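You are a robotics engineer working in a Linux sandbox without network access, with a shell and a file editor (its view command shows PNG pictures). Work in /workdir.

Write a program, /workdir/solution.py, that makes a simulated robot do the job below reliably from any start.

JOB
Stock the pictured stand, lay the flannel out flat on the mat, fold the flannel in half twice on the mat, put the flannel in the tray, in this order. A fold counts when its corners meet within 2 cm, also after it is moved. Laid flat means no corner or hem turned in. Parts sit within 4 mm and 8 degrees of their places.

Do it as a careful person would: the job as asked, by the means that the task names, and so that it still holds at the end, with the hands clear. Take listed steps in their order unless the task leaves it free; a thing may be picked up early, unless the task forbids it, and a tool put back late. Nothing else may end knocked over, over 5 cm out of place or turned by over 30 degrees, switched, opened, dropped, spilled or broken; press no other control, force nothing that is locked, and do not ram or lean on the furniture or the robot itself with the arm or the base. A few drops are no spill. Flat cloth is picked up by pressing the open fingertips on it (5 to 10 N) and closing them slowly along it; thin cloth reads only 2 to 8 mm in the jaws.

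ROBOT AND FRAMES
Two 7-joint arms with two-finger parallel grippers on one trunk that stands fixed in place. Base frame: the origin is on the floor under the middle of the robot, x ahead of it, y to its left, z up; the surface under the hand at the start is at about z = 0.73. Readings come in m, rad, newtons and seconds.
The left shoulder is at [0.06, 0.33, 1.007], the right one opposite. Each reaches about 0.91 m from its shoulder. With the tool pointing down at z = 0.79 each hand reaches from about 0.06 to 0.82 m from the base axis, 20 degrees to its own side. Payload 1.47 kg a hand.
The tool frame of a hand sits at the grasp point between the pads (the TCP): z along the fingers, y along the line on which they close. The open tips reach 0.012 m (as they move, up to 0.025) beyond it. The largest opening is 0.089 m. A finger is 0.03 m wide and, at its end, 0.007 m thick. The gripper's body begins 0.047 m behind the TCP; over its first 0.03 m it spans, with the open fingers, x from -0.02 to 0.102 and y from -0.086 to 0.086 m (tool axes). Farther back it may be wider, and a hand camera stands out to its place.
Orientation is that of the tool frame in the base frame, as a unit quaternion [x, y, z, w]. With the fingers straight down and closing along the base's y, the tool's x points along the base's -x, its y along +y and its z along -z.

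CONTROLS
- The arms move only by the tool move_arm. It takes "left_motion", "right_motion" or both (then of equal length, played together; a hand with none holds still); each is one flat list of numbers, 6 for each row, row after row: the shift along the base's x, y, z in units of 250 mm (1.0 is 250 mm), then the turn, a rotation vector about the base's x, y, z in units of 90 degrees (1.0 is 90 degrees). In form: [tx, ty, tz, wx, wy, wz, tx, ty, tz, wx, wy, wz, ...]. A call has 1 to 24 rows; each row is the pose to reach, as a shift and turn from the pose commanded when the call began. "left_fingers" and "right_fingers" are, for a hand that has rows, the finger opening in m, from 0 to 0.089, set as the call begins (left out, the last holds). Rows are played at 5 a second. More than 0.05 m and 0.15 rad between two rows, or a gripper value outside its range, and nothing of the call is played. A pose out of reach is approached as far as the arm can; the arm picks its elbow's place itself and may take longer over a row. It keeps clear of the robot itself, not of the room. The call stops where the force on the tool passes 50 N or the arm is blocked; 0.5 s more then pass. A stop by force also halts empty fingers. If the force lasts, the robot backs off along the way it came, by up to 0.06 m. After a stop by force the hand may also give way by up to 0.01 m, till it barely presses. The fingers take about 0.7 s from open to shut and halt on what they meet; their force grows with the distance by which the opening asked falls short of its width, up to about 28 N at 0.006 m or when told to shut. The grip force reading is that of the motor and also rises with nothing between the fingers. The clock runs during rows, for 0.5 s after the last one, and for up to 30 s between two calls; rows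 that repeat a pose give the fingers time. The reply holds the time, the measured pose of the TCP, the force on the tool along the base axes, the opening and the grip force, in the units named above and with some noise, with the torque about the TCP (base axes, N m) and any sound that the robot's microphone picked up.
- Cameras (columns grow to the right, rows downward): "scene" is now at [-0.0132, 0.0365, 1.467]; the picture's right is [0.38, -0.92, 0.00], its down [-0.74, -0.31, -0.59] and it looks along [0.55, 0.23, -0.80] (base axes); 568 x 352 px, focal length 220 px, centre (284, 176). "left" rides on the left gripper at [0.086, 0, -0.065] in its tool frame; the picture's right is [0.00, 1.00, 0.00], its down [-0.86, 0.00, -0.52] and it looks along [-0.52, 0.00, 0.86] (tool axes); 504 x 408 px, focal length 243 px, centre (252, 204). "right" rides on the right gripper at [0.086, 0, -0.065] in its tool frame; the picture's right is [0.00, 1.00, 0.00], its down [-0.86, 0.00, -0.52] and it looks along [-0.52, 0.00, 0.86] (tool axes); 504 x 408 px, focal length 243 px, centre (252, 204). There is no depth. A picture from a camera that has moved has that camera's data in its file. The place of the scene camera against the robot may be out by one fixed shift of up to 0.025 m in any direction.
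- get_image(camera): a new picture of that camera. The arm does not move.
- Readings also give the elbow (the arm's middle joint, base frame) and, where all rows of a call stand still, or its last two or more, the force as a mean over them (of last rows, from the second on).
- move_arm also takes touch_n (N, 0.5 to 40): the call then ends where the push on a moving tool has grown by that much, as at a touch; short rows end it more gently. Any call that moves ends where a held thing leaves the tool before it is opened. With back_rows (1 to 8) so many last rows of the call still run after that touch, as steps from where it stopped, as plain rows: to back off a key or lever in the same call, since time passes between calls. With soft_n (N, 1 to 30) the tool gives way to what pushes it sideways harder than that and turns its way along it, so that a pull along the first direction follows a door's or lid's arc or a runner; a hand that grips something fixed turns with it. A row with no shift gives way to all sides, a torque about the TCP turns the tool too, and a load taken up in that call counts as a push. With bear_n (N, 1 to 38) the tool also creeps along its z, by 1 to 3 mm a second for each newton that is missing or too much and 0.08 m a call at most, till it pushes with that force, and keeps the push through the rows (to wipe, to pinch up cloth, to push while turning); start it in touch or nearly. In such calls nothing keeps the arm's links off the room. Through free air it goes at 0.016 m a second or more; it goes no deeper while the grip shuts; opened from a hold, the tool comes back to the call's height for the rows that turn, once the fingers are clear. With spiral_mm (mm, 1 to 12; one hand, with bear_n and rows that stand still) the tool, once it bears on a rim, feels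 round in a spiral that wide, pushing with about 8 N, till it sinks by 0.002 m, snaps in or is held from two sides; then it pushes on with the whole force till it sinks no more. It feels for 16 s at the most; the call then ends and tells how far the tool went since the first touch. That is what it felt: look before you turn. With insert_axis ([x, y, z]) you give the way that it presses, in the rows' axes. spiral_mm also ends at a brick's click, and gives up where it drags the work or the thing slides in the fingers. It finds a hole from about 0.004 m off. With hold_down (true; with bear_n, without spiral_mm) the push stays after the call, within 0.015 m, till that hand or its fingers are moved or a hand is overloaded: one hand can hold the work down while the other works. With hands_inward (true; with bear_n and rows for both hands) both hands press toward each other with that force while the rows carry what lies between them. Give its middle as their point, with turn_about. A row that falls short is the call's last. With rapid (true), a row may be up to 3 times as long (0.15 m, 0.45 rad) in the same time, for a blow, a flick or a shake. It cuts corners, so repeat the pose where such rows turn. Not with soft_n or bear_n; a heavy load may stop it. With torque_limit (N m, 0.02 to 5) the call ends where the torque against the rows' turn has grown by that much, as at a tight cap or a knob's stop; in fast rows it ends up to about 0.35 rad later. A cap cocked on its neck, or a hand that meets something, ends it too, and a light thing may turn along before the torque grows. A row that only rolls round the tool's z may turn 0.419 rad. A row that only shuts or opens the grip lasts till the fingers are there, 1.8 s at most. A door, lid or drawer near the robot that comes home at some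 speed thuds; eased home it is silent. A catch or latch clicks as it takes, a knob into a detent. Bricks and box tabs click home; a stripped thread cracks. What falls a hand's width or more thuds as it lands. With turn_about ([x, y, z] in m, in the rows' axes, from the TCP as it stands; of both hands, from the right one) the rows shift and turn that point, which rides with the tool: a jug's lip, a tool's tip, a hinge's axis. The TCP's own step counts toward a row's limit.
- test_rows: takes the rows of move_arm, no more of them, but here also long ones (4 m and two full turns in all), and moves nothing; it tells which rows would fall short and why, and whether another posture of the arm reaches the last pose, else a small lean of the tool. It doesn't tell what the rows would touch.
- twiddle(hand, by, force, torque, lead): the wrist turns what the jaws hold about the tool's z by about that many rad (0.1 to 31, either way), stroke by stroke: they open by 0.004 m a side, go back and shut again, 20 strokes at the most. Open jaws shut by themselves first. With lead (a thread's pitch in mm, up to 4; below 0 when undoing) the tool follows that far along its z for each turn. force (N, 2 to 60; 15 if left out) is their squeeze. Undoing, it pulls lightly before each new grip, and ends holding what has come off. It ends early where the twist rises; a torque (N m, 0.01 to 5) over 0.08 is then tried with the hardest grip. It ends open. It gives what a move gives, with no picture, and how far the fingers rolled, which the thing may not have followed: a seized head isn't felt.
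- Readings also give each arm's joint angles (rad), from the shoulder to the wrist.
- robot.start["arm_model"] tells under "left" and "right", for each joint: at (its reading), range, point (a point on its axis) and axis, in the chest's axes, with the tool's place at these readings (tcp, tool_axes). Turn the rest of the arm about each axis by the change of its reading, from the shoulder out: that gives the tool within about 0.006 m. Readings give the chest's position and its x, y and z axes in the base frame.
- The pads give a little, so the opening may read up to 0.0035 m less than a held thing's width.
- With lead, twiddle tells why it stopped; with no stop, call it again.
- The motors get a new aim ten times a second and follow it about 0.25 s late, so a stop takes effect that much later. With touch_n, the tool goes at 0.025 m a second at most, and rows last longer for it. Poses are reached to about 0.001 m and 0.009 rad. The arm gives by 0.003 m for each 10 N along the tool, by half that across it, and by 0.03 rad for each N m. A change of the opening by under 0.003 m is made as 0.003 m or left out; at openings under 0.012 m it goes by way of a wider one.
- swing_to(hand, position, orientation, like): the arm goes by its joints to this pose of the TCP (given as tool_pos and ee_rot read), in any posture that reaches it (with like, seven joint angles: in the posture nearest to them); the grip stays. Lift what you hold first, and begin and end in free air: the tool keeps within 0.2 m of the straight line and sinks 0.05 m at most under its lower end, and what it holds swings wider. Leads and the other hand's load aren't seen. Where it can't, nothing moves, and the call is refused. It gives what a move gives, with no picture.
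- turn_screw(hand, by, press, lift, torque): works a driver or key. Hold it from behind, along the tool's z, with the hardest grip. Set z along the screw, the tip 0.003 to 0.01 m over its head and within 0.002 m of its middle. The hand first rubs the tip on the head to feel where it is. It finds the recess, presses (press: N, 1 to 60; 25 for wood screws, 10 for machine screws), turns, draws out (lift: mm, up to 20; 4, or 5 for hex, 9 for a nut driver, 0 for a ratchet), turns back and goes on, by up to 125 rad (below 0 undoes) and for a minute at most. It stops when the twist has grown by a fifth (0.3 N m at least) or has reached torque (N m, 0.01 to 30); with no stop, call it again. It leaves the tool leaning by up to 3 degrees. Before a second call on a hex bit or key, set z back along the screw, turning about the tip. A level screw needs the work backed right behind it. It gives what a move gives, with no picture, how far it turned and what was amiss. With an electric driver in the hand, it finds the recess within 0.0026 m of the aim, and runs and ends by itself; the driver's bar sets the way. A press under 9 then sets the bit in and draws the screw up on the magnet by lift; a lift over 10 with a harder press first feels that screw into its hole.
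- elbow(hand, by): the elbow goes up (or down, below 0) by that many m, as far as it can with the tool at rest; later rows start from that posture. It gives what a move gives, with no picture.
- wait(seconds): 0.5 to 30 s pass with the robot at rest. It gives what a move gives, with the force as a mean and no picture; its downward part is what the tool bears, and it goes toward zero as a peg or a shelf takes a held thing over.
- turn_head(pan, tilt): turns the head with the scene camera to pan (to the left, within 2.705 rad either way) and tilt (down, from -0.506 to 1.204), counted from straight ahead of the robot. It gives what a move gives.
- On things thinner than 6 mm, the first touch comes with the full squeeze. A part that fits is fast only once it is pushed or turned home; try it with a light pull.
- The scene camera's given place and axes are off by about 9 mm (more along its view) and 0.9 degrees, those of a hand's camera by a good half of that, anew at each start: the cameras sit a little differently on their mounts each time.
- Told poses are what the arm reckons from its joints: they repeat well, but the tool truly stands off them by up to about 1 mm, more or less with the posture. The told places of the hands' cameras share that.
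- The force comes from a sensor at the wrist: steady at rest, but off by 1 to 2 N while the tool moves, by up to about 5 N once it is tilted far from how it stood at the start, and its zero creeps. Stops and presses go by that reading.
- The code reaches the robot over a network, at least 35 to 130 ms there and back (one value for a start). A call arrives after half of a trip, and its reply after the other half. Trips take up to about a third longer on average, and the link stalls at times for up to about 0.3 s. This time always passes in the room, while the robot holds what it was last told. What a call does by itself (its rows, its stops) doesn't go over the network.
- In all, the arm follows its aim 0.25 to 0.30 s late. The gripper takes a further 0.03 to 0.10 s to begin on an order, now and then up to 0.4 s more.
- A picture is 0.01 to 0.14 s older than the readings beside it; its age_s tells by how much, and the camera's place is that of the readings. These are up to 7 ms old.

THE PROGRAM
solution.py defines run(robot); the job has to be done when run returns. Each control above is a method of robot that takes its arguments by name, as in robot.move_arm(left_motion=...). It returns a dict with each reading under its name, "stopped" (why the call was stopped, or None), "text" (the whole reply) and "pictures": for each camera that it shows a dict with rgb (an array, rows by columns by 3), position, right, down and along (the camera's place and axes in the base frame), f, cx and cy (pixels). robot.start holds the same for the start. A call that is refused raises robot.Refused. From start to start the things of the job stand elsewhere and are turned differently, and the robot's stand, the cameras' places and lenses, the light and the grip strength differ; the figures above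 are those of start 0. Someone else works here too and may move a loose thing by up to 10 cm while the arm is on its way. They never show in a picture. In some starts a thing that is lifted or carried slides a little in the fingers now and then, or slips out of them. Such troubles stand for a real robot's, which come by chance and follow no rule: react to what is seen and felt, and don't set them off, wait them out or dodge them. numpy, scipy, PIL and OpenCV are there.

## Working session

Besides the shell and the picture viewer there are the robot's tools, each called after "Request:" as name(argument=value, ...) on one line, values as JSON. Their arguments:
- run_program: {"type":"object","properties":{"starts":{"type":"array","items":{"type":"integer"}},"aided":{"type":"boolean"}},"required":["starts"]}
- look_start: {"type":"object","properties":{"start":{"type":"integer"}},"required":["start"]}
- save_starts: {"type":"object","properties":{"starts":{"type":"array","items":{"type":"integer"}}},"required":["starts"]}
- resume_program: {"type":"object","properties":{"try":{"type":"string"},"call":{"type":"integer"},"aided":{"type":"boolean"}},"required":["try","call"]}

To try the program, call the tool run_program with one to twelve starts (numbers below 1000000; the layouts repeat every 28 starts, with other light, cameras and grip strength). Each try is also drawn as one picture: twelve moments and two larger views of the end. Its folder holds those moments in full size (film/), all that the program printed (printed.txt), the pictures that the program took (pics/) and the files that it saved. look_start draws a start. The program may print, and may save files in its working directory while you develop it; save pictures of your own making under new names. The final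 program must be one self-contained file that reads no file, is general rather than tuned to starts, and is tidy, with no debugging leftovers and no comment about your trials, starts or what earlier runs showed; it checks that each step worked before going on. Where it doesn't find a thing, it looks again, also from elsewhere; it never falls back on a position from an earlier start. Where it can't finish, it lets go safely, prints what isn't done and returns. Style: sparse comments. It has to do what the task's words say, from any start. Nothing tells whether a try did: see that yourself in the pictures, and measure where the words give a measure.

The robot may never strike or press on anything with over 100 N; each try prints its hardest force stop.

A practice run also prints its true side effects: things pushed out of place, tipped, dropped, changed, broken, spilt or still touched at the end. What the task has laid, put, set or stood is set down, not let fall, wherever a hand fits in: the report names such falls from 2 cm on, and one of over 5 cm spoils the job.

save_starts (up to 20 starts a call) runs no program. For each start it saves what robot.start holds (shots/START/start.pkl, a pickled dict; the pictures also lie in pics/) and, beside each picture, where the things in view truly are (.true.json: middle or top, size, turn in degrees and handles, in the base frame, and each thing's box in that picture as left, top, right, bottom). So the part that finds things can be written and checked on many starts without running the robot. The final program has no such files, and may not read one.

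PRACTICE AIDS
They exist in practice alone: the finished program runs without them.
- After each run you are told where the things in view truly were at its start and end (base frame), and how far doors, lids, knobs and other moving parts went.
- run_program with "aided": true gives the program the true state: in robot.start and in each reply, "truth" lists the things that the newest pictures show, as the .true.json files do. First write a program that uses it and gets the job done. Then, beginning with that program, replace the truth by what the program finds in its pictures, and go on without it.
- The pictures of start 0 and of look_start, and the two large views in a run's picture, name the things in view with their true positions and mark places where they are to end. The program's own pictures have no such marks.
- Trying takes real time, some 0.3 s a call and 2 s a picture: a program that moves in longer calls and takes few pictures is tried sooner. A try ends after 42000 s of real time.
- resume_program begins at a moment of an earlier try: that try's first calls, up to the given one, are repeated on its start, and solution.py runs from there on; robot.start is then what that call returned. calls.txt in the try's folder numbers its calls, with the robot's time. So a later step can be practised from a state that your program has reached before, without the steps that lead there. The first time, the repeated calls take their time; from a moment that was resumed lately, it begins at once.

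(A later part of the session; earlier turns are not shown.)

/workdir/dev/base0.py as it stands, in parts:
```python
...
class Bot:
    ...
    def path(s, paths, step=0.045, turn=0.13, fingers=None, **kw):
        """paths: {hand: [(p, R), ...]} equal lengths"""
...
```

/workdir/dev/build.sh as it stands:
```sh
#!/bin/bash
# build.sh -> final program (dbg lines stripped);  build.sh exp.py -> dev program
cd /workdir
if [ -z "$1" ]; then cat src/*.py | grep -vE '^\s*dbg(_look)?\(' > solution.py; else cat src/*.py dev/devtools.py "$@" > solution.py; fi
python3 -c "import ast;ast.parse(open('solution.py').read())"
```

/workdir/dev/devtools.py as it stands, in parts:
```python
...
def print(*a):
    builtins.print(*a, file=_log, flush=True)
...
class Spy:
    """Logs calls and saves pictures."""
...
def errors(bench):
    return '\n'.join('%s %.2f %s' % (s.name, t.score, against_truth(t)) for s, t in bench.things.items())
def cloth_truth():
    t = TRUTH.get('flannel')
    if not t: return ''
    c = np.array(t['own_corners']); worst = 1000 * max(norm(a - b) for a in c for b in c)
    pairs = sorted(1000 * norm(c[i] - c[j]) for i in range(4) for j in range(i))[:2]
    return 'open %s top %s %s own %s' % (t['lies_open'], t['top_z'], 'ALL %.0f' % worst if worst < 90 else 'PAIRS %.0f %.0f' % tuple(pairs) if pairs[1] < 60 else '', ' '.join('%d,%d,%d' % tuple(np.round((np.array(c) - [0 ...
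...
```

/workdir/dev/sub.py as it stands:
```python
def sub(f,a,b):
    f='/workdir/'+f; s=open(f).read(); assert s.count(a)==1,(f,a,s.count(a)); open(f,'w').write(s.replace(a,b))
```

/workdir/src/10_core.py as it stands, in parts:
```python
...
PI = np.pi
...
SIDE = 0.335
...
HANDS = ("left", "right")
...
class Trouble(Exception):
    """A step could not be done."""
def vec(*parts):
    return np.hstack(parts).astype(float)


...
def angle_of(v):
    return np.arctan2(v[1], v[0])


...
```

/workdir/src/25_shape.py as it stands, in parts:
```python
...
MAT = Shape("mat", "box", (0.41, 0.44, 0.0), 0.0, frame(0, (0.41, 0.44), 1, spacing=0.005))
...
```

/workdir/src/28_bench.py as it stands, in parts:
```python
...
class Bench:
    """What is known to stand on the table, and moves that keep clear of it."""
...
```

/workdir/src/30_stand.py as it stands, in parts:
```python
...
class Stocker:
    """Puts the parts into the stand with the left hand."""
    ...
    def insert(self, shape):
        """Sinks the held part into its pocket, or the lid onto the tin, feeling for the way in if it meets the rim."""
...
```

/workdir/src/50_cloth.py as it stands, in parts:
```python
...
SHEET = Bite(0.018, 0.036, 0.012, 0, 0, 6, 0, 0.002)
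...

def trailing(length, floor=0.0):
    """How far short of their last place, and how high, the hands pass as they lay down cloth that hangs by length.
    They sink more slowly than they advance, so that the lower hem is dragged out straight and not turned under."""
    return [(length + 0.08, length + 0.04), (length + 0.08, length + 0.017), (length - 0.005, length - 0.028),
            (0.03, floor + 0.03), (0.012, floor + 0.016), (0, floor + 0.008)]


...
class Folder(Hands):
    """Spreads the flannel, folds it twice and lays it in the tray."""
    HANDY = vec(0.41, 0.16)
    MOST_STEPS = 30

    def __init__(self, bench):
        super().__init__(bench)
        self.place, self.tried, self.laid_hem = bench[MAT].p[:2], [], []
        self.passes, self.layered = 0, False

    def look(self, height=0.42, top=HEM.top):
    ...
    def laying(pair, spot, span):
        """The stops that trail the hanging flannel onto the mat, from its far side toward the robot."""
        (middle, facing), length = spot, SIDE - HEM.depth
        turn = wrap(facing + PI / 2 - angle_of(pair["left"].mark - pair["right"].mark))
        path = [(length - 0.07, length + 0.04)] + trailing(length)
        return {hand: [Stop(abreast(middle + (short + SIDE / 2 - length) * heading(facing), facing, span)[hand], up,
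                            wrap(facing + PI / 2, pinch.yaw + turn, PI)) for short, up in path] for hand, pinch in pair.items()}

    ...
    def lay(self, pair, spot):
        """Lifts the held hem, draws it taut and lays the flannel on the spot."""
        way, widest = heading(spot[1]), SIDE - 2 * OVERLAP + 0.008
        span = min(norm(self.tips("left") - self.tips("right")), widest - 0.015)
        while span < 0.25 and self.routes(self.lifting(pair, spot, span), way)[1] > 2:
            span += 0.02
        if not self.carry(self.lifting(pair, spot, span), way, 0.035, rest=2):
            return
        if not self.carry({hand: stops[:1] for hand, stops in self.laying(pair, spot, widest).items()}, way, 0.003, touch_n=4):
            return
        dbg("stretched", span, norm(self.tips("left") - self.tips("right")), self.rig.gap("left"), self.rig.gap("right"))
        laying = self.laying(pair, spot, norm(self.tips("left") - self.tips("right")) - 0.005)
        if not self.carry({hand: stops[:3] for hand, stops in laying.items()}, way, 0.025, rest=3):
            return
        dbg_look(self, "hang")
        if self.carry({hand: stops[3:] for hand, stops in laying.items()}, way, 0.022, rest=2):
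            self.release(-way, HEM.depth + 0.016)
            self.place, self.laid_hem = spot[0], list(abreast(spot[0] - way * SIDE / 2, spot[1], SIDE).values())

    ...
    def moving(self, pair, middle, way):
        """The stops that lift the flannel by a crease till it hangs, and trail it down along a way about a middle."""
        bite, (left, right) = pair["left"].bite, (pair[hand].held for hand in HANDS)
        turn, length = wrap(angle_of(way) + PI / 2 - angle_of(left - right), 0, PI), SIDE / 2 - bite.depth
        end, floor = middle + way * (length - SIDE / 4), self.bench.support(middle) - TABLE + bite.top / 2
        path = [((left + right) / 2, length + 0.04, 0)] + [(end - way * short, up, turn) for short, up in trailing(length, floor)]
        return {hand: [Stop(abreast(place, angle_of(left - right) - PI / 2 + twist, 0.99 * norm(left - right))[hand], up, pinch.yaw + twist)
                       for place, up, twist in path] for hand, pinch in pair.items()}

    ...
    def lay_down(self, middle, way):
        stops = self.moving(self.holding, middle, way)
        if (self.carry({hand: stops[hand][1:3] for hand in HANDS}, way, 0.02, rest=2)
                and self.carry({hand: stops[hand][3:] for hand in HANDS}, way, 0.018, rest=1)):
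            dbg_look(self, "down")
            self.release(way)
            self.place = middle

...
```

```bash
cd /workdir; cat src/30_stand.py; cat dev/devtools.py
```

```text
# ---------------------------------------------------------------- stocking the stand

Grasp = namedtuple("Grasp", "pose width cost")
SURE = 0.6
LID_RISE = 0.005


def grasps(thing):
    """Ways of taking a thing by two opposite sides."""
    axes, size = thing.rot.as_matrix().T, thing.shape.size
    upper = np.argmax(np.abs(axes[:, 2]))
    top = axes[upper] * np.sign(axes[upper, 2])
    if thing.shape.form != "disc":
        sides = [(sign * axes[k], size[k]) for k in range(3) for sign in (-1, 1) if k != upper and size[k] < OPEN]
    elif upper == 2:
        sides = [(thing.rot.apply(vec(heading(a), 0)), size[0]) for a in np.arange(24) * PI / 12]
    else:
        top = unit(UP - axes[2] * axes[2, 2])
        sides = [(sign * np.cross(top, axes[2]), size[0]) for sign in (-1, 1)]
    pitches = (0, -0.2, 0.2, -0.4, 0.4) + ((-0.7, 0.7, -0.95, 0.95) if upper != 2 else ())
    depths = [depth for depth in (0.024, 0.02, 0.016, 0.012, 0.0085, 0.006, 0.003) if 0.1 * size[upper] < depth < size[upper]]
    sides = [(across, width, 0.6 * abs(across[2])) for across, width in sides] + [
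        (unit(across * [1, 1, 0]), width, 1 + 5 * abs(across[2])) for across, width in sides if 0.05 < abs(across[2]) < 0.35]
    for (across, width, cost), pitch, depth in itertools.product(sides, pitches, depths):
        along = Rot.from_rotvec(across * pitch).apply(-unit(top - across * (top @ across)))
        p = thing.p + top * (size[upper] / 2 - depth) - along * tip_reach(width)
        pose = Pose.of(p, Rot.from_matrix(np.column_stack([np.cross(across, along), across, along])), azimuth("left", p) - PI)
        yield Grasp(pose, width, cost + 2 * abs(pitch) + 1.2 * np.log(depths[0] / depth))


def gripped(thing, pose):
    """A thing in the tool's frame, once the pads have squared it up."""
    held = thing.inside(pose)
    axes = held.rot.as_matrix().T
    across = axes[np.argmax(np.abs(axes[:, 1]))]
    if thing.shape.form == "disc":
        across = unit([0, 1, 0] - axes[2] * axes[2, 1])
    return Thing(thing.shape, held.p * [1, 0, 1], Rot.from_rotvec(np.cross(across, [0, np.sign(across[1]), 0])) * held.rot)


def twins(thing):
    """The turns in which a thing takes up the same room."""
    count = 24 if thing.shape.form == "disc" else {STAND: 1, BLOCK: 2, ROUGE: 4}[thing.shape]
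    flips = [Rot.identity()] + ([Rot.from_rotvec([PI, 0, 0])] if thing.shape is ROUGE else [])
    return [Thing(thing.shape, thing.p, thing.rot * turned(2 * PI * k / count) * flip) for k in range(count) for flip in flips]


def carrying(held, target):
    """The tool pose that brings a held thing to a target."""
    rot = target.rot * held.rot.inv()
    p = target.p - rot.apply(held.p)
    return Pose.of(p, rot, azimuth("left", p) - PI)


def slant_between(a, b):
    return np.arccos(min(1.0, abs(a.axis @ b.axis) if a.shape is ROUGE else a.axis @ b.axis))


class Stocker:
    """Puts the parts into the stand with the left hand."""

    def __init__(self, bench):
        self.bench, self.rig, self.seated = bench, bench.rig, {}
        self.held, self.width, self.shunned = None, 0.0, []

    # ---- seeing

    def note_stand(self, stand):
        self.bench.note(stand)
        for part in self.seated.values():
            self.bench.note(part.carried_by(stand))

    def seat(self, shape):
        """Where a part belongs."""
        if shape is LID:
            tin = self.bench[TIN]
            return Thing(LID, tin.point(UP * ((TIN.size[2] - LID.size[2]) / 2 + LID_RISE)), self.bench[STAND].rot)
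        z = STAND.size[2] / 2 - POCKET_DEPTH + shape.size[2] / 2
        return Thing(shape, (POCKET_X[shape.name], 0, z), Rot.identity()).carried_by(self.bench[STAND])

    def close_views(self, place, height):
        yaw = self.rig.aim["left"].yaw
        turn = 1.1 if yaw - azimuth("left", place) < -2.6 else -1.1
        return [self.bench.view_of("left", place, height, yaw + extra, 0.4) for extra in (0, turn)]

    def search(self, shape, views, middle, size):
        if shape is STAND:
            return find_stand(views, middle, size)
        others = [self.bench[other] for other in self.seated if other is not shape]
        return find_part(shape, [view.without(others) for view in views], middle, size)

    def inspect(self, shape):
        """Finds a thing afresh from close by; where it is gone, looks for it from higher up and from other sides."""
        bench, place = self.bench, self.bench[shape].p
        for attempt in range(6):
            views = self.close_views(place, 0.25 if shape is STAND else 0.2)
            thing = self.search(shape, views, place, 0.34)
            dbg("inspect", shape.name, thing.score, against_truth(thing))
            if thing.score > SURE and norm((thing.p - place)[:2]) < 0.045:
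                self.note_stand(thing) if shape is STAND else bench.note(thing)
                return thing, views
            if thing.score <= SURE:
                spots = [place[:2]] + [bench[BOARD].p[:2] + [x, y - 0.1 * (attempt // 2)] for x, y in ((0.1, 0), (-0.08, 0))]
                views = [bench.view_of("left", spot, 0.34, -0.5 - k - attempt % 3, 0.2) for k, spot in enumerate(spots)]
                thing = self.search(shape, views, bench[BOARD].p - [0, 0.1 * (attempt // 2), 0], 0.7)
            place = thing.p
        raise Trouble(f"the {shape.name} was not found")

    def in_hand(self, view):
        """Measures how the held thing sits in the fingers; False if it is not seen there."""
        pose, view = self.rig.pose("left"), view.masked(view.blank())
        tool = np.kron(np.eye(2), pose.rot.as_matrix())
        trust = tool @ np.diag([2e5, 2e5, 2e5, 3e4, 50, 3e4]) @ tool.T
        best = fit(self.held.carried_by(pose), [view], (5, 4, 3, 2, 2, 1.5), trust)
        if best.score < 0.75:
            slides = [Thing(self.held.shape, self.held.p + [x, 0, z], Rot.from_rotvec([0, pitch, 0]) * self.held.rot)
                      for x, z, pitch in grid((-0.005, 0, 0.005), (0, 0.005, 0.01), (-0.3, -0.15, 0, 0.15, 0.3))]
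            other = best_of(fit(slide.carried_by(pose), [view], (8, 6, 4, 3, 2, 1.5), trust) for slide in slides)
            best = other if other.score > best.score + 0.05 else best
        dbg("in hand", best.shape.name, best.score, (best.inside(pose).p - self.held.p) * 1000, against_truth(best))
        if best.score > 0.45:
            self.held = best.inside(pose)
        return best.score > 0.45

    def check_stand(self, view):
        """Measures the stand again; False if it is no longer about there."""
        load = [self.held.carried_by(self.rig.pose("left"))] if self.held else []
        view = view.without(load + [self.bench[shape] for shape in self.seated])
        stand = fit(self.bench[STAND], [view], (8, 6, 4, 3, 2, 2, 1.5), np.diag([1e3, 1e3, 1e6, 1e5, 1e5, 10]))
        dbg("check stand", stand.score, (stand.p - self.bench[STAND].p) * 1000, against_truth(stand))
        if stand.score > SURE:
            self.note_stand(stand)
        return stand.score > SURE

    def sits(self, shape, views):
        """Whether the pictures show the top of a part where it belongs."""
        seat, others = self.seat(shape), [self.bench[other] for other in self.seated if other is not shape]
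        top = Shape(shape.name, shape.form, shape.size, 0, shape.edges[shape.edges[:, 2] > (-1 if shape is LID else 0)])
        nearer = [view.without(thing for thing in others if thing.shape is not TIN and norm(thing.p - view.eye) < norm(seat.p - view.eye)) for view in views]
        seen = fit(Thing(top, seat.p, seat.rot), nearer, (5, 4, 3, 2, 1.5), np.diag([1e5, 1e5, 1e6, 3e3, 3e3, 100]))
        dbg("sits", shape.name, seen.score, (seen.p - seat.p) * 1000, np.degrees(slant_between(seen, seat)), against_truth(seat))
        return seen.score > 0.5 and norm(seen.p - seat.p) < 0.004 and slant_between(seen, seat) < 0.12

    # ---- planning

    def strain(self, pose, width, shape, play):
        """How awkward a pose with the fingers round a thing is; None if the hand does not fit or reach there."""
        skip = [shape] + ([TIN] if shape is LID and norm(pose.p - self.bench[TIN].p) < 0.05 else [])
        gap = min(OPEN, width + play)
        if not within_reach("left", pose) or self.bench.hand_room(pose, gap, width, skip=skip) < 0:
            return None
        room = self.bench.hand_room(pose, gap, width, skip=skip + [BOARD, STAND], floor=0)
        failed = sum(norm(pose.p - other.p) < 0.02 and (pose.rot * other.rot.inv()).magnitude() < 0.35 for other in self.shunned)
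        return 2 * failed + (1 - rises(room, 0, 0.015)) + (1 - rises(wrist_slack("left", pose), 0.3, 0.8)) + 2 * (1 - rises(reach_slack("left", pose), 0, 0.04))

    def placing(self, held, width, targets, start, most_lean):
        """The easiest pose that sets a held thing on one of the targets, with its cost and that target."""
        options = [(carrying(held, target), target) for target in targets]
        options = sorted(((0.25 * abs(pose.yaw - start.yaw) + 2 * norm(pose.lean), pose, target) for pose, target in options
                          if norm(pose.lean) < most_lean), key=lambda option: option[0])
        best = (np.inf, None, None)
        for cost, pose, target in options:
            if cost > best[0]:
                break
            strain = self.strain(pose, width, held.shape, 0.01)
            if strain is not None and cost + strain < best[0]:
                best = (cost + strain, pose, target)
        return best

    def plan(self, thing, targets, most_lean):
        """The easiest grasp that also allows setting the thing on one of the targets."""
        yaw, best = self.rig.aim["left"].yaw, (np.inf, None)
        ranked = sorted((grasp._replace(cost=grasp.cost + 0.08 * abs(grasp.pose.yaw - yaw)) for grasp in grasps(thing)), key=lambda grasp: grasp.cost)
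        for grasp in ranked:
            if grasp.cost > best[0]:
                break
            strain = self.strain(grasp.pose, grasp.width, thing.shape, 0.014)
            if strain is not None and grasp.cost + strain < best[0]:
                cost = grasp.cost + strain + self.placing(gripped(thing, grasp.pose), grasp.width, targets, grasp.pose, most_lean)[0]
                best = min(best, (cost, grasp), key=lambda option: option[0])
        return best[1]

    def free_places(self, shape, near):
        """A part upright in all turns on the most open spot of the board."""
        board = self.bench[BOARD]
        spots = board.point(grid(np.arange(-0.12, 0.121, 0.01), np.arange(-0.06, 0.061, 0.01), [0.005 + shape.size[2] / 2]))
        room = np.min([thing.distance(spots) for other, thing in self.bench.things.items() if other not in (shape, BOARD, MAT)], 0)
        spot = spots[np.argmax(np.minimum(room, 0.07) - 0.1 * norm(spots - near))]
        return [twin for yaw in ([0] if shape.form == "disc" else np.arange(4) * PI / 8) for twin in twins(Thing(shape, spot, turned(yaw)))]

    def firm_place(self, stand):
        """The nearest place off the mat where the board bears the stand under all its pockets; None if it had best stay."""
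        bench, board, options = self.bench, self.bench[BOARD], []
        for x, y, turn in grid(np.arange(-0.13, 0.131, 0.01), np.arange(-0.07, 0.071, 0.01), np.arange(-1.6, 1.61, 0.2)):
            place = Thing(STAND, vec(board.point([x, y, 0])[:2], BOARD_TOP + STAND.size[2] / 2), turned(stand.yaw + turn))
            shift = norm((place.p - stand.p)[:2])
            options.append((shift + 0.06 * abs(turn) + 0.04 * (shift > 0.046 or abs(turn) > 0.5), place))
        best = (self.in_the_way(stand) - 0.04 if self.is_firm(stand) else np.inf, None)
        for cost, place in sorted(options, key=lambda option: option[0]):
            if cost > best[0]:
                break
            if self.is_firm(place, 0.004):
                hull = place.hull()
                room = min(bench[shape].distance(hull).min() for shape in PARTS)
                cost += 3 * max(0, 0.035 - room) + self.in_the_way(place)
                if room > 0.008 and cost < best[0] and self.plan(stand, [place], 0.45):
                    best = (cost, place)
        return best[1]

    def in_the_way(self, stand):
        return 6 * max(0, self.bench[MAT].inset(stand.hull()).max() - 0.012)

    def is_firm(self, stand, margin=0.0):
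        feet = stand.point([(-0.08, -0.015, 0), (-0.08, 0.015, 0), (0.08, -0.01, 0), (0.08, 0.01, 0)])
        borne = self.bench[BOARD].inset(feet).min() > margin or stand.p[2] < BOARD_TOP + 0.004
        return stand.tilt < 0.03 and borne and norm((feet - SHOULDER["left"])[:, :2]).max() < 0.67 - 2 * margin

    # ---- handling

    def holds(self):
        if self.held and self.rig.gap("left") < self.width - 0.007:
            self.bench.note(self.held.carried_by(self.rig.pose("left")))
            self.held = None
        return self.held is not None

    def take(self, thing, views, grasp):
        """Grips a thing, after a last look at it from just above."""
        rig, gap = self.rig, min(OPEN, grasp.width + 0.014)
        if not self.bench.travel("left", grasp.pose.backed(0.045), fingers=min(OPEN, gap + 0.02)):
            self.shunned.append(grasp.pose)
            return False
        view = rig.look("left")
        seen = fit(thing, [view], (6, 4, 3, 2), np.diag([1e5, 1e5, 1e7, 1e3, 1e3, 10]))
        dbg("last look", seen.score, (seen.p - thing.p) * 1000, against_truth(seen))
        if seen.score < 0.5 or norm(seen.p - thing.p) > 0.004:
            return False
        thing, held = fit(thing, views + [view], (3, 2, 1.5), RESTING if thing.level else LOOSE), thing.inside(grasp.pose)
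        pose = carrying(held, thing)
        rig.go("left", pose.backed(0.028), fingers=gap, rest=2)
        if not rig.go("left", pose, step=0.004, rest=2, touch_n=5) and norm(rig.pose("left").p - pose.p) > 0.003:
            self.shunned.append(grasp.pose)
            rig.go("left", grasp.pose.backed(0.045))
            return False
        rig.stay("left", 2, fingers=grasp.width + 0.004)
        rig.stay("left", 3, fingers=grasp.width - 0.012)
        dbg("gripped", rig.gap("left"), rig.force("left"))
        if abs(rig.gap("left") - grasp.width) > 0.007:
            rig.stay("left", 2, fingers=gap)
            rig.go("left", pose.backed(0.045))
            return False
        self.held, self.width = gripped(thing, rig.pose("left")), rig.gap("left")
        rig.go("left", pose.moved(0.012 * UP), step=0.004, rest=2)
        return self.holds()

    def release(self):
        pose = self.rig.pose("left")
        thing = self.bench.note(self.held.carried_by(pose))
        self.rig.stay("left", 3, fingers=self.width + 0.011)
        self.held = None
        self.rig.go("left", pose.backed(0.03), pose.backed(0.03).moved(0.02 * UP), step=0.012, rest=2)
        return thing

    def lower(self, pose, past):
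        """Lowers the held thing toward a pose till it is borne. Returns how far above the pose it stopped."""
        self.rig.go("left", pose.moved(-past * UP), step=max(0.0013, past / 40), rest=1, touch_n=3)
        return self.rig.pose("left").p[2] - pose.p[2]

    def set_down(self, targets):
        """Sets the held thing on one of the targets, or as it is where it is if none can be reached."""
        rig = self.rig
        if self.held.shape is not STAND:
            self.in_hand(rig.look("left"))
        pose = self.placing(self.held, self.width, targets, rig.aim["left"], 1.0)[1]
        if pose is None:
            load = self.held.carried_by(rig.aim["left"])
            shift = vec((targets[0].p - load.p)[:2], BOARD_TOP - load.hull()[:, 2].min())
            pose = rig.aim["left"].moved(shift)
        arrived = self.bench.travel("left", pose.moved(0.012 * UP), self.held)
        if self.holds():
            self.lower(pose if arrived else rig.pose("left"), 0.015 if arrived else 0.15)
            self.release()

    def let_go(self):
        """Sets whatever the hand still holds on a free spot of the board."""
        if self.holds():
            self.set_down(self.free_places(self.held.shape, self.rig.pose("left").p))

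    def aim_at(self, shape):
        return self.placing(self.held, self.width, twins(self.seat(shape)), self.rig.aim["left"], 0.5)[1]

    def hover(self, shape):
        """Holds the part beside its place and measures both in one picture. Returns whether both were seen."""
        bench, pose = self.bench, self.aim_at(shape)
        if pose is None:
            return False
        spots = [pose.moved(vec(ahead * heading(pose.yaw), up)) for ahead in (0.05, 0.025, 0) for up in np.arange(0.022, 0.07, 0.006)]
        for spot in spots:
            points = spot.point(np.vstack([hand_points(round(self.width, 3), 0), self.held.hull()]))
            if within_reach("left", spot) and bench.room(points, [shape]) > 0.006:
                bench.travel("left", spot, self.held)
                break
        if not self.holds():
            return False
        view = self.rig.look("left")
        return self.in_hand(view) and self.check_stand(view)

    def line_up(self, shape, depth):
        """Brings the part just over its place, correcting for slides. Returns the pose that seats it."""
        for attempt in range(3):
            pose, before = self.aim_at(shape), self.held
            if pose is None:
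                return None
            above = pose.moved(self.bench[STAND].axis * (depth + 0.004))
            if attempt == 0:
                self.bench.travel("left", above, self.held)
            if not (self.rig.settle("left", above) and self.holds() and self.in_hand(self.rig.look("left"))):
                return None
            if norm(self.held.p - before.p) < 0.001 and slant_between(self.held, before) < 0.03:
                self.held = before
                return pose
        return None

    def insert(self, shape):
        """Sinks the held part into its pocket, or the lid onto the tin, feeling for the way in if it meets the rim."""
        rig, depth = self.rig, LID.size[2] - LID_RISE if shape is LID else POCKET_DEPTH
        pose = self.hover(shape) and self.line_up(shape, depth)
        if not pose:
            return False
        left = self.lower(pose, 0.004)
        dbg("lowered", shape.name, left, rig.force("left"))
        if left > 0.0035:
            rig.stay("left", 2, bear_n=10, spiral_mm=4, insert_axis=(-self.bench[STAND].axis).tolist())
            left = rig.pose("left").p[2] - pose.p[2]
            dbg("spiral", left, rig.sounds)
        if left > 0.0035:
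            rig.go("left", rig.pose("left").moved(0.02 * UP), step=0.005, rest=2)
            return False
        if self.holds():
            self.release()
        self.seated[shape] = self.seat(shape).inside(self.bench[STAND])
        self.note_stand(self.bench[STAND])
        view = rig.look("left")
        if self.check_stand(view) and self.sits(shape, [view]) or self.sits(shape, self.inspect(STAND)[1]):
            return True
        del self.seated[shape]
        return False

    def press_lid(self):
        """Presses the middle of the lid with the shut fingertips till it snaps home."""
        rig = self.rig
        for attempt in range(3):
            if "snap" in rig.sounds:
                return True
            if attempt and not self.sits(LID, self.inspect(STAND)[1]):
                return False
            top, yaw = self.bench[LID].point(UP * LID.size[2] / 2), rig.aim["left"].yaw
            poses = [Pose.by_point(top, yaw + turn, lean * unit((top - SHOULDER["left"])[:2])) for lean, turn in grid((0, 0.15, 0.3), (0, 1, -1, 2, -2))]
            pose = next((pose for pose in poses if self.strain(pose, 0.0, LID, 0.0) is not None), poses[0])
            if self.bench.travel("left", pose.moved(0.015 * UP), fingers=0):
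                rig.go("left", pose.moved(-0.006 * UP), step=0.002, rest=1, touch_n=4)
                dbg("lid touch", rig.pose("left").p[2] - pose.p[2])
                for force in (15, 27, 38, 38):
                    if "snap" not in rig.sounds:
                        rig.stay("left", 5, bear_n=force, insert_axis=[0, 0, -1])
                        dbg("press", force, rig.pose("left").p[2] - pose.p[2], rig.force("left"), rig.sounds)
                rig.go("left", pose.moved(0.03 * UP), step=0.01, rest=2)
        return "snap" in rig.sounds or self.sits(LID, self.inspect(STAND)[1])

    def steady_stand(self):
        """A stand that hangs over the board's edge would rock or be in the flannel's way, so it is set further onto the board."""
        for _ in range(4):
            stand, views = self.inspect(STAND)
            place = self.firm_place(stand)
            if place is None:
                return
            dbg("moving stand", place.p - stand.p, place.yaw - stand.yaw)
            if self.take(stand, views, self.plan(stand, [place], 0.45)):
                self.set_down([place])

    def stock(self, shape):
        for _ in range(6):
            thing, views = self.inspect(shape)
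            grasp = self.plan(thing, twins(self.seat(shape)), 0.45) if slant_between(thing, self.seat(shape)) < 0.7 else None
            straight_in = grasp is not None
            grasp = grasp or self.plan(thing, self.free_places(shape, thing.p), 1.0)
            if grasp is None:
                raise Trouble(f"there is no room to grip the {shape.name}")
            dbg("grasp", shape.name, straight_in, grasp.pose.p, grasp.pose.yaw, grasp.pose.lean, grasp.width, grasp.cost)
            if not self.take(thing, views, grasp):
                continue
            self.rig.sounds = ""
            if straight_in and self.insert(shape):
                if shape is not LID or self.press_lid():
                    return
                del self.seated[LID]
            self.let_go()
            if straight_in:
                self.inspect(STAND)
        raise Trouble(f"the {shape.name} could not be put into its place")

    def run(self):
        self.steady_stand()
        for _ in range(3):
            for shape in PARTS:
                if shape not in self.seated:
                    self.stock(shape)
            views = self.inspect(STAND)[1]
            self.seated = {shape: part for shape, part in self.seated.items() if shape is TIN or self.sits(shape, views)}
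            if len(self.seated) == len(PARTS):
                return
        raise Trouble("the parts do not stay in their places")


# ---- development only
import builtins, os, pickle, time
np.set_printoptions(precision=4, suppress=True, linewidth=200)
START = int(os.getcwd().split('start')[-1].split('_')[0]) if 'start' in os.getcwd() else 0
_log = open('log.txt', 'w') if 'runs' in os.getcwd() else None
def print(*a):
    builtins.print(*a, file=_log, flush=True)
TRUTH = {}
class Spy:
    """Logs calls and saves pictures."""
    STD = ('tool_pos', 'ee_rot', 'wrist_force', 'moment', 'finger_gap', 'finger_force', 'joint angles', 'elbow:', 'mean force', 'joints allow', 'chest', 'head pan', 'stops so far')
    def __init__(s, robot):
        s.r = robot; s.start = robot.start; s.Refused = robot.Refused; s.n = 0; s.last = robot.start; s.calls = open('trace.txt', 'w')
        TRUTH.update({t['name']: t for t in robot.start.get('truth', [])})
    def __getattr__(s, name):
        def call(**k):
            import sys
            f = sys._getframe(1); chain = []
            while f and len(chain) < 6:
                if f.f_code.co_name not in ('play', 'move', 'go', 'stay', 'look', '<module>', '<dictcomp>', '<listcomp>'): chain.append(f.f_code.co_name)
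                if f.f_code.co_name == 'run': break
                f = f.f_back
            r = getattr(s.r, name)(**k); s.n += 1
            TRUTH.update({t['name']: t for t in r.get('truth', [])})
            extra = [l for l in r['text'].split('\n') if not l.startswith('t:') and not any(x in l[:32] for x in s.STD) and l != 'taken']
            if name == 'get_image':
                p = r['pictures'][k['camera']]
                pickle.dump({**p, 'truth': {t['name']: t for t in r.get('truth', [])}, 'state': {a: b for a, b in s.last.items() if a not in ('pictures', 'truth', 'text')}, 'by': chain}, open('p%03d_%s_%s.pkl' % (s.n, k['camera'], chain[0]), 'wb'))
                line = k['camera']
            elif 't' in r:
                s.last = r
                line = 't=%.1f ' % r['t'] + str({a: b for a, b in k.items() if 'motion' not in a})
                for h in HANDS:
                    if h + '_motion' in k or k.get('hand') == h:
                        line += ' | %s %s F%s g%s/%s J%s' % (h[0], r[h + '_tool_pos'], r.get(h + '_mean force', r[h + '_wrist_force']), r[h + '_finger_gap'], r[h + '_finger_force'], np.round(r[h + '_joint angles'], 1).tolist())
            else: line = ''
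            s.calls.write('%d %s %s %s %s\n' % (s.n, '<'.join(chain[:3]), name, line, extra or '')); s.calls.flush()
            if name != 'test_rows' and any(('out of reach' in l or 'passed its limit' in l or 'blocked' in l) for l in extra): print('!!', s.n, chain[:2], str(extra)[:200])
            return r
        return call

NAMES = {'stand': 'polishing stand', 'tin': 'wax tin', 'lid': 'wax tin lid', 'block': 'buffing block', 'rouge': 'rouge bar', 'board': 'polishing board'}
def against_truth(t):
    T = TRUTH.get(NAMES.get(t.shape.name, t.shape.name))
    if not T: return ''
    return '[%s t%.1f/%d%s]' % (((t.p - T.get('centre', T.get('top'))) * 1000).round(1), np.degrees(t.tilt), T.get('tilt', 0),
                                '' if t.shape.form == 'disc' else ' y%.1f' % wrap(np.degrees(t.yaw) - T['yaw'], 0, 90))
def errors(bench):
    return '\n'.join('%s %.2f %s' % (s.name, t.score, against_truth(t)) for s, t in bench.things.items())
def cloth_truth():
    t = TRUTH.get('flannel')
    if not t: return ''
    c = np.array(t['own_corners']); worst = 1000 * max(norm(a - b) for a in c for b in c)
    pairs = sorted(1000 * norm(c[i] - c[j]) for i in range(4) for j in range(i))[:2]
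    return 'open %s top %s %s own %s' % (t['lies_open'], t['top_z'], 'ALL %.0f' % worst if worst < 90 else 'PAIRS %.0f %.0f' % tuple(pairs) if pairs[1] < 60 else '', ' '.join('%d,%d,%d' % tuple(np.round((np.array(c) - [0, 0, .73]) * 1000)) for c in t['own_corners']))
dbg = print
def dbg_look(folder, tag, hands=None):
    if not TRUTH: return
    def call():
        for h in (hands or sorted(folder.holding) or HANDS): folder.rig.look(h)
    call.__code__ = call.__code__.replace(co_name='dbg' + tag)
    call()
    print(tag, cloth_truth(), [folder.rig.pose(h).point([0, 0, .0255]) for h in sorted(folder.holding)], [folder.rig.gap(h) for h in sorted(folder.holding)])
def corner_truth(p):
    t = TRUTH.get('flannel')
    if not t: return ''
    c = np.array(t['own_corners']); k = np.argmin(norm(c[:, :2] - p))
    return 'c%d%s' % (k, np.round((c[k] - vec(p, TABLE)) * 1000).astype(int).tolist())
```

```bash
cd /workdir; cat dev/sub.py; python3 - <<'EOF'
import sys; sys.path.insert(0,'dev')
from sub import sub
F='src/50_cloth.py'
sub(F,'''def trailing(length, floor=0.0):
    """How far short of their last place, and how high, the hands pass as they lay down cloth that hangs by length.
    They sink more slowly than they advance, so that the lower hem is dragged out straight and not turned under."""
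    return [(length + 0.08, length + 0.04), (length + 0.08, length + 0.017), (length - 0.005, length - 0.028),
            (0.03, floor + 0.03), (0.012, floor + 0.016), (0, floor + 0.008)]
''','''def trailing(length, run_up, floor=0.0):
    """How far short of their last place, and how high, the hands pass as they lay down cloth that hangs by length.
    The lower hem touches down at a glancing angle, so that it is dragged out straight and not turned under."""
    return [(length + run_up, length + 0.04), (length + run_up, length + 0.006), (length - 0.025, length - 0.019),
            (0.03, floor + 0.035), (0.012, floor + 0.016), (0, floor + 0.008)]
''')
sub(F,'+ trailing(length)\n','+ trailing(length, 0.08)\n')
sub(F,'HANDY = vec(0.41, 0.16)','HANDY = vec(0.38, 0.16)')
sub(F,'''angle_of(left - right), 0, PI), SIDE / 2 - bite.depth''','''angle_of(left - right), 0, PI), SIDE / 2 - SHEET.depth''')
sub(F,'''        path = [((left + right) / 2, length + 0.04, 0)] + [(end - way * short, up, turn) for short, up in trailing(length, floor)]
''','''        path = [((left + right) / 2, length + 0.04, 0)]
        path += [(end - way * short, up, turn) for short, up in trailing(length, 0.08 if bite.drift else 0.11, floor)]
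''')
sub(F,'''stops[3:] for hand, stops in laying.items()}, way, 0.022, rest=2)''','''stops[3:] for hand, stops in laying.items()}, way, 0.026, rest=2)''')
sub(F,'''stops[hand][3:] for hand in HANDS}, way, 0.018, rest=1)''','''stops[hand][3:] for hand in HANDS}, way, 0.024, rest=1)''')
EOF
cat dev/t_cloth.py | head -30; cat dev/lib.py; cat dev/exp_l6.py dev/lab.py
```

```text
def sub(f,a,b):
    f='/workdir/'+f; s=open(f).read(); assert s.count(a)==1,(f,a,s.count(a)); open(f,'w').write(s.replace(a,b))
import sys; sys.path.insert(0,'/workdir/dev')
from lib import *
def th(shape,t,dy=0): return Thing(shape,np.array(t.get('centre',t.get('top')),float),turned(np.radians(t['yaw']+dy)))
class R: pass
def bench_of(s):
    T=layout(s); b=Bench(R()); b.rig.aim={'left':Pose((.4,.4,1),-1.6),'right':Pose((.33,-.17,1),-1.2)}
    b.note(th(MAT,T.get('mat',{'centre':[.45,.195,.73],'yaw':-90}),90))
    tr=T.get('tray',T.get('cloth tray')); b.note(Thing(TRAY,vec(tr.get('centre',tr.get('top'))[:2],.741),turned(np.radians(tr['yaw']))))
    b.note(th(LEAFLET,T.get('leaflet',{'centre':[.85,.2,.863],'yaw':-90}),90))
    b.note(th(BOARD,T.get('polishing board',{'centre':[.42,b[MAT].p[1]+.34,.735],'yaw':90}),90))
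    b.note(th(STAND,T['polishing stand']))
    return b
if __name__=='__main__':
  for run in sorted(glob.glob('runs/008_*')+glob.glob('runs/009_*')):
    r=int(run.split('start')[1])
    if '009' in run and r in (1,4,7,13): continue
    f=Folder(bench_of(r)); t=time.time(); spot=f.spot(); t1=time.time()
    for p in load(run+'/p*_right_*.pkl')[::-1]:
        o=Outline(View(p,np.zeros(6)),f.place)
        if o.whole: break
    print(r,o.whole,'%.2f'%(o.area/.09),spot[0]-f.place,round(spot[1],2),[(round(c,2),a.p.round(2).tolist(),b.p.round(2).tolist()) for c,a,b in o.hems()[:2]],np.array(layout(r)['flannel']['own_corners'])[[3,0],:2].tolist())
    f.choose(o,spot); print('   t %.1f %.1f'%(t1-t,time.time()-t1))
"""Loads src/*.py into this namespace for offline work."""
import glob, pickle, sys, time
for _f in sorted(glob.glob('/workdir/src/*.py')):
    exec(compile(open(_f).read(), _f, 'exec'))
np.set_printoptions(precision=4, suppress=True, linewidth=200)
from PIL import Image
sys.path.insert(0, '/workdir/dev')
from mont import mont
def load(pattern):
    return [dict(pickle.load(open(f, 'rb')), file=f) for f in sorted(glob.glob(pattern))]
def show(ims, cols, scale=1.0, labels=None, out='/workdir/view/a.png'):
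    mont([Image.fromarray(np.ascontiguousarray(i)) for i in ims], out, cols, scale, labels or [''] * len(ims))
NAMES = {'stand': 'polishing stand', 'tin': 'wax tin', 'lid': 'wax tin lid', 'block': 'buffing block', 'rouge': 'rouge bar', 'board': 'polishing board'}
def overlay(view, things, half=60, zoom=3, centre=None, ):
    c = view.project(things[0].p if centre is None else centre).round()
    im = cv2.resize(cv2.getRectSubPix(view.rgb, (2 * half + 1, 2 * half + 1), tuple(c)), None, fx=zoom, fy=zoom, interpolation=cv2.INTER_CUBIC)
    for t in things:
        for q in t.edges_in(view)[1]:
            q = (q - c + half + .5) * zoom - .5
            cv2.circle(im, (int(round(q[0] * 8)), int(round(q[1] * 8))), 8, (0, 255, 255), -1, cv2.LINE_AA, 3)
    return im
def tilt_deg(t): return np.degrees(np.arccos(np.clip(t.axis[2], -1, 1)))
def yaw_deg(t): return np.degrees(angle_of(t.rot.apply([1, 0, 0])))
def layout(s):
    import json
    T = {}
    for f in glob.glob('/workdir/shots/%d/**/*.true.json' % (s % 28), recursive=True):
        t = json.load(open(f)); t = t if isinstance(t, list) else t.get('things', t)
        T.update({x['name']: x for x in t})
    return T
def against_truth(t): return ""
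import re
def mount_of(run):
    t = open(run + '/log.txt').read()
    return [np.array(eval(x)) for x in re.findall(r"array\((\[[^]]*\])\)", t[t.index('wall'):].split('\n')[0])]
def views_of(run, pattern):
    m = mount_of(run); out = []
    for p in load(run + '/' + pattern):
        h = 'right' if '_right_' in p['file'] else 'left'
        v = View(p, m[h == 'right'], p['state'][h + '_finger_gap']); v.truth = p['truth']; v.state = p['state']; v.file = p['file']
        v.pose = Pose.of(p['state'][h + '_tool_pos'], Rot.from_quat(p['state'][h + '_ee_rot']), 0); out.append(v)
    return out
def true_thing(shape, truth):
    t = truth[NAMES[shape.name]]
    return Thing(shape, t['centre'], turned(np.radians(t['yaw']))), t['tilt']
def cloth_truth(): return ''
def corner_truth(p): return ''
def dbg(*a): pass
def dbg_look(*a): pass

def run(robot):
    rig, bench = lab(robot, '019_start7'); f = Folder(bench); f.place = vec(.436, .23)
    bench.lowest = TABLE + .13
    f.second_fold(f.look(.35, STRIP.top)); f.let_go()
    o = f.look(.28, PACKET.top)
    if o.is_rectangle(SIDE / 2, SIDE / 2):
        f.stow(o); f.let_go(); print(f.is_stowed(f.look(.3, PACKET.top)))

import re, glob
RUN = int(os.path.basename(os.getcwd())[:3])
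def lab(robot, source):
    rig = Rig(Spy(robot)); bench = Bench(rig)
    t = open('/workdir/runs/%s/log.txt' % source).read()
    for h, x in zip(HANDS, re.findall(r"array\((\[[^]]*\])\)", t[t.index('wall'):].split('\n')[0])): rig.mount[h] = np.array(eval(x))
    T = {}
    for f in sorted(glob.glob('/workdir/runs/%s/p*.pkl' % source)): T.update(pickle.load(open(f, 'rb'))['truth'])
    def th(shape, t, dy=0): return Thing(shape, np.array(t.get('centre', t.get('top')), float), turned(np.radians(t['yaw'] + dy)))
    bench.note(th(MAT, T['mat'], 90)); bench.note(th(TRAY, T['tray'])); bench.note(th(LEAFLET, T['leaflet'], 90))
    bench.note(th(BOARD, T['polishing board'], 90)); bench.note(th(STAND, T['polishing stand']))
    bench.wall = bench[MAT].p[1] + 0.6
    print('wall', 0.6, rig.mount)
    return rig, bench
def corners(): return np.array(TRUTH['flannel']['own_corners'])
def snap(rig, tag, hands=HANDS):
    def call():
        for h in hands: rig.look(h)
    call.__code__ = call.__code__.replace(co_name='dbg' + tag)
    call()
    out = []
    for h in hands:
        q = rig.pose(h); tips = q.point([0, 0, tip_reach(rig.gap(h))])
        out.append('%s %s F%.1f Mx%.2f g%.1f' % (h[0], np.round((tips - TABLE * UP) * 1000, 1), rig.force(h)[2], q.rot.inv().apply(rig.now[h + '_moment'])[0], rig.gap(h) * 1000))
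    print('%-7s' % tag, 't%.0f' % rig.now['t'], ' | '.join(out), cloth_truth()[10:])
def shift(rig, v, hands=HANDS, **o):
    return rig.move({h: [rig.aim[h].moved(np.asarray(v, float))] for h in hands}, **o)
```

```bash
cd /workdir; (python3 dev/t_plan.py 0 1 2 3 4 5 6 7 8 9 10 11 12 13 > /tmp/a.txt 2>&1 &) ; python3 dev/t_plan.py 14 15 16 17 18 19 20 21 22 23 24 25 26 27 > /tmp/b.txt 2>&1; sleep 20; cat /tmp/a.txt /tmp/b.txt | cut -c1-230
```

```text
 0 | spot [0.495 0.226] 0.00 in 0.033 | lay 0.57 | f1 [0.49, 0.03] [0.5  0.16] [-3.14, 0.0] | f2 [0.01] [0.42 0.16] [-1.57, -4.71] | st [0.01] [ 0.45 -0.13] [-1.57, -4.71] 0.7 2s
 1 | spot [0.445 0.209] 0.00 in 0.033 | lay 0.29 | f1 [0.45, 0.0] [0.45 0.16] [-3.14, 0.0] | f2 [0.0] [0.39 0.16] [-1.57, -4.71] | st [0.0] [ 0.41 -0.12] [-1.57, -4.71] 0.5 1s
 2 | spot [0.45  0.209] 0.00 in 0.037 | lay 0.32 | f1 [0.45, 0.0] [0.45 0.16] [-3.14, -0.0] | f2 [0.0] [0.39 0.16] [-1.57, -4.71] | st [0.0] [ 0.44 -0.14] [-1.57, -4.71] 0.4 2s
 3 | push | spot [0.417 0.205] 0.00 in 0.005 | lay 0.19 | f1 [1.13, 0.33] [0.42 0.16] [-6.28, 0.0] | f2 [0.0] [0.39 0.16] [-1.57, -4.71] | st [0.0] [ 0.37 -0.15] [-1.57, -4.71] 0.4 1s
 4 | spot [0.495 0.264] 0.00 in 0.033 | lay 0.70 | f1 [0.73, 0.01] [0.5  0.18] [-3.14, 0.0] | f2 [0.04] [0.42 0.18] [-1.57, -4.71] | st [0.01] [ 0.5  -0.08] [-1.57, -4.71] 0.5 2s
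 5 | stand | spot [0.441 0.195] 0.00 in 0.028 | lay 0.20 | f1 [0.45, 0.0] [0.45 0.16] [-3.14, 0.0] | f2 [0.0] [0.39 0.16] [-1.57, -4.71] | st [0.04] [ 0.4  -0.18] [-1.57, -4.71] 0.5 2s
 6 | spot [0.45  0.205] 0.00 in 0.037 | lay 0.32 | f1 [0.45, 0.0] [0.45 0.16] [-3.14, 0.0] | f2 [0.0] [0.39 0.16] [-1.57, -4.71] | st [0.0] [ 0.42 -0.15] [-1.57, -4.71] 0.5 2s
 7 | spot [0.45  0.295] 0.00 in 0.037 | lay 0.56 | f1 [1.08, 0.0] [0.45 0.22] [-3.14, 0.0] | f2 [0.04] [0.39 0.22] [-1.57, -4.71] | st [0.0] [ 0.4  -0.06] [-1.57, -4.71] 0.4 1s
 8 | spot [0.445 0.264] 0.00 in 0.033 | lay 0.43 | f1 [0.7, 0.0] [0.45 0.18] [-3.14, -0.0] | f2 [0.01] [0.39 0.2 ] [-1.57, -4.71] | st [0.01] [ 0.46 -0.1 ] [-1.57, -4.71] 0.4 1s
 9 | push | stand | spot [0.436 0.185] 0.00 in 0.023 | lay 0.20 | f1 [1.01, 0.31] [0.44 0.16] [-6.28, -0.0] | f2 [0.0] [0.39 0.16] [-1.57, -4.71] | st [0.0] [ 0.41 -0.16] [-1.57, -4.71] 0.5 2s
10 | spot [0.495 0.305] 0.00 in 0.033 | lay 1.06 | f1 [1.17, 0.05] [0.5  0.22] [-3.14, -0.0] | f2 [0.07] [0.42 0.22] [-1.57, -4.71] | st [0.0] [ 0.47 -0.05] [-1.57, -4.71] 0.4 1s
11 | spot [0.431 0.328] 0.00 in 0.019 | lay 0.65 | f1 [1.68, 0.29] [0.43 0.27] [-3.14, 0.0] | f2 [0.07] [0.39 0.25] [-1.57, -4.71] | st [0.0] [ 0.47 -0.02] [-1.57, -4.71] 0.4 1s
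12 | push | spot [0.441 0.219] 0.00 in 0.028 | lay 0.29 | f1 [0.45, 0.0] [0.45 0.16] [-3.14, -0.0] | f2 [0.0] [0.39 0.16] [-1.57, -4.71] | st [0.0] [ 0.44 -0.11] [-1.57, -4.71] 0.4 1s
13 | push | stand | spot [0.431 0.176] 0.00 in 0.019 | lay 0.17 | f1 [1.11, 0.31] [0.43 0.16] [-6.28, 0.0] | f2 [0.0] [0.39 0.16] [-1.57, -4.71] | st [0.0] [ 0.4  -0.18] [-1.57, -4.71] 0.5 1s
14 | push | spot [0.427 0.283] 0.00 in 0.014 | lay 0.38 | f1 [1.23, 0.03] [0.44 0.23] [-3.14, 0.0] | f2 [0.07] [0.39 0.23] [-1.57, -4.71] | st [0.0] [ 0.38 -0.04] [-1.57, -4.71] 0.5 2s
15 | spot [0.45  0.181] 0.00 in 0.037 | lay 0.20 | f1 [0.45, 0.0] [0.45 0.16] [-3.14, 0.0] | f2 [0.0] [0.39 0.16] [-1.57, -4.71] | st [0.0] [ 0.37 -0.18] [-1.57, -4.71] 0.6 2s
16 | stand | spot [0.431 0.209] 0.00 in 0.019 | lay 0.20 | f1 [0.45, 0.0] [0.43 0.16] [-3.14, -0.0] | f2 [0.0] [0.39 0.16] [-1.57, -4.71] | st [0.0] [ 0.4  -0.13] [-1.57, -4.71] 0.5 2s
17 | push | stand | spot [0.445 0.195] 0.00 in 0.033 | lay 0.26 | f1 [0.45, 0.0] [0.45 0.16] [-3.14, 0.0] | f2 [0.0] [0.39 0.16] [-1.57, -4.71] | st [0.0] [ 0.41 -0.15] [-1.57, -4.71] 0.6 2s
18 | stand | spot [0.436 0.224] 0.00 in 0.023 | lay 0.29 | f1 [0.58, 0.0] [0.45 0.17] [-3.14, 0.0] | f2 [0.01] [0.39 0.17] [-1.57, -4.71] | st [0.01] [ 0.47 -0.1 ] [-1.57, -4.71] 0.5 2s
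19 | stand | spot [0.431 0.333] 0.00 in 0.014 | lay 0.65 | f1 [1.89, 0.4] [0.45 0.28] [-3.14, -0.0] | f2 [0.12] [0.39 0.28] [-1.57, -4.71] | st [0.0] [0.41 0.02] [-1.57, -4.71] 0.5 2s
20 | spot [0.445 0.214] 0.00 in 0.033 | lay 0.29 | f1 [0.45, 0.0] [0.45 0.16] [-3.14, 0.0] | f2 [0.0] [0.39 0.16] [-1.57, -4.71] | st [0.0] [ 0.43 -0.14] [-1.57, -4.71] 0.5 2s
21 | spot [0.427 0.233] 0.00 in 0.014 | lay 0.29 | f1 [0.7, 0.0] [0.45 0.18] [-3.14, 0.0] | f2 [0.01] [0.39 0.18] [-1.57, -4.71] | st [0.0] [ 0.37 -0.09] [-1.57, -4.71] 0.5 2s
22 | push | spot [0.422 0.14 ] 0.00 in 0.009 | lay 0.10 | f1 [0.45, 0.0] [0.44 0.16] [-3.14, 0.0] | f2 [0.0] [0.39 0.16] [-1.57, -4.71] | st [0.0] [ 0.42 -0.17] [-1.57, -4.71] 0.4 1s
23 | spot [0.436 0.228] 0.00 in 0.019 | lay 0.29 | f1 [0.58, 0.0] [0.45 0.17] [-3.14, 0.0] | f2 [0.01] [0.39 0.17] [-1.57, -4.71] | st [0.0] [ 0.4  -0.12] [-1.57, -4.71] 0.4 1s
24 | push | spot [0.436 0.224] 0.00 in 0.023 | lay 0.29 | f1 [0.45, 0.0] [0.44 0.16] [-3.14, 0.0] | f2 [0.0] [0.39 0.16] [-1.57, -4.71] | st [0.0] [ 0.42 -0.12] [-1.57, -4.71] 0.5 1s
25 | spot [0.431 0.219] 0.00 in 0.019 | lay 0.26 | f1 [0.58, 0.0] [0.45 0.17] [-3.14, 0.0] | f2 [0.01] [0.39 0.17] [-1.57, -4.71] | st [0.0] [ 0.42 -0.1 ] [-1.57, -4.71] 0.5 2s
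26 | stand | spot [0.45  0.195] 0.00 in 0.037 | lay 0.29 | f1 [0.45, 0.0] [0.45 0.16] [-3.14, -0.0] | f2 [0.0] [0.39 0.16] [-1.57, -4.71] | st [0.07] [ 0.4  -0.18] [-1.57, -4.71] 0.5 2s
27 | push | stand | spot [0.422 0.238] 0.00 in 0.009 | lay 0.29 | f1 [2.04, 0.71] [0.43 0.2 ] [-6.28, -0.0] | f2 [0.01] [0.39 0.2 ] [-1.57, -4.71] | st [0.0] [ 0.38 -0.08] [-1.57, -4.71] 0.5 2s
```

```bash
cd /workdir; cat > dev/exp_c3.py <<'EOF'

_run = run
class Capped(Spy):
    def __getattr__(s, name):
        if s.last['t'] > 1000: raise Trouble('time cap')
        return Spy.__getattr__(s, name)
_survey = Bench.survey
def _told(bench):
    _survey(bench)
    print(errors(bench), '\nwall', bench.wall - bench[MAT].p[1], bench.rig.mount)
Bench.survey = _told
_stock = Stocker.run
def _stocked(self):
    _stock(self); print('STOCKED t=%.0f' % self.rig.now['t'])
Stocker.run = _stocked
def run(robot):
    spy = Capped(robot)
    _run(spy)
    builtins.print('end t=%.0f' % spy.last['t'], cloth_truth())
EOF
dev/build.sh dev/exp_c3.py
```

```text
(no output)
```

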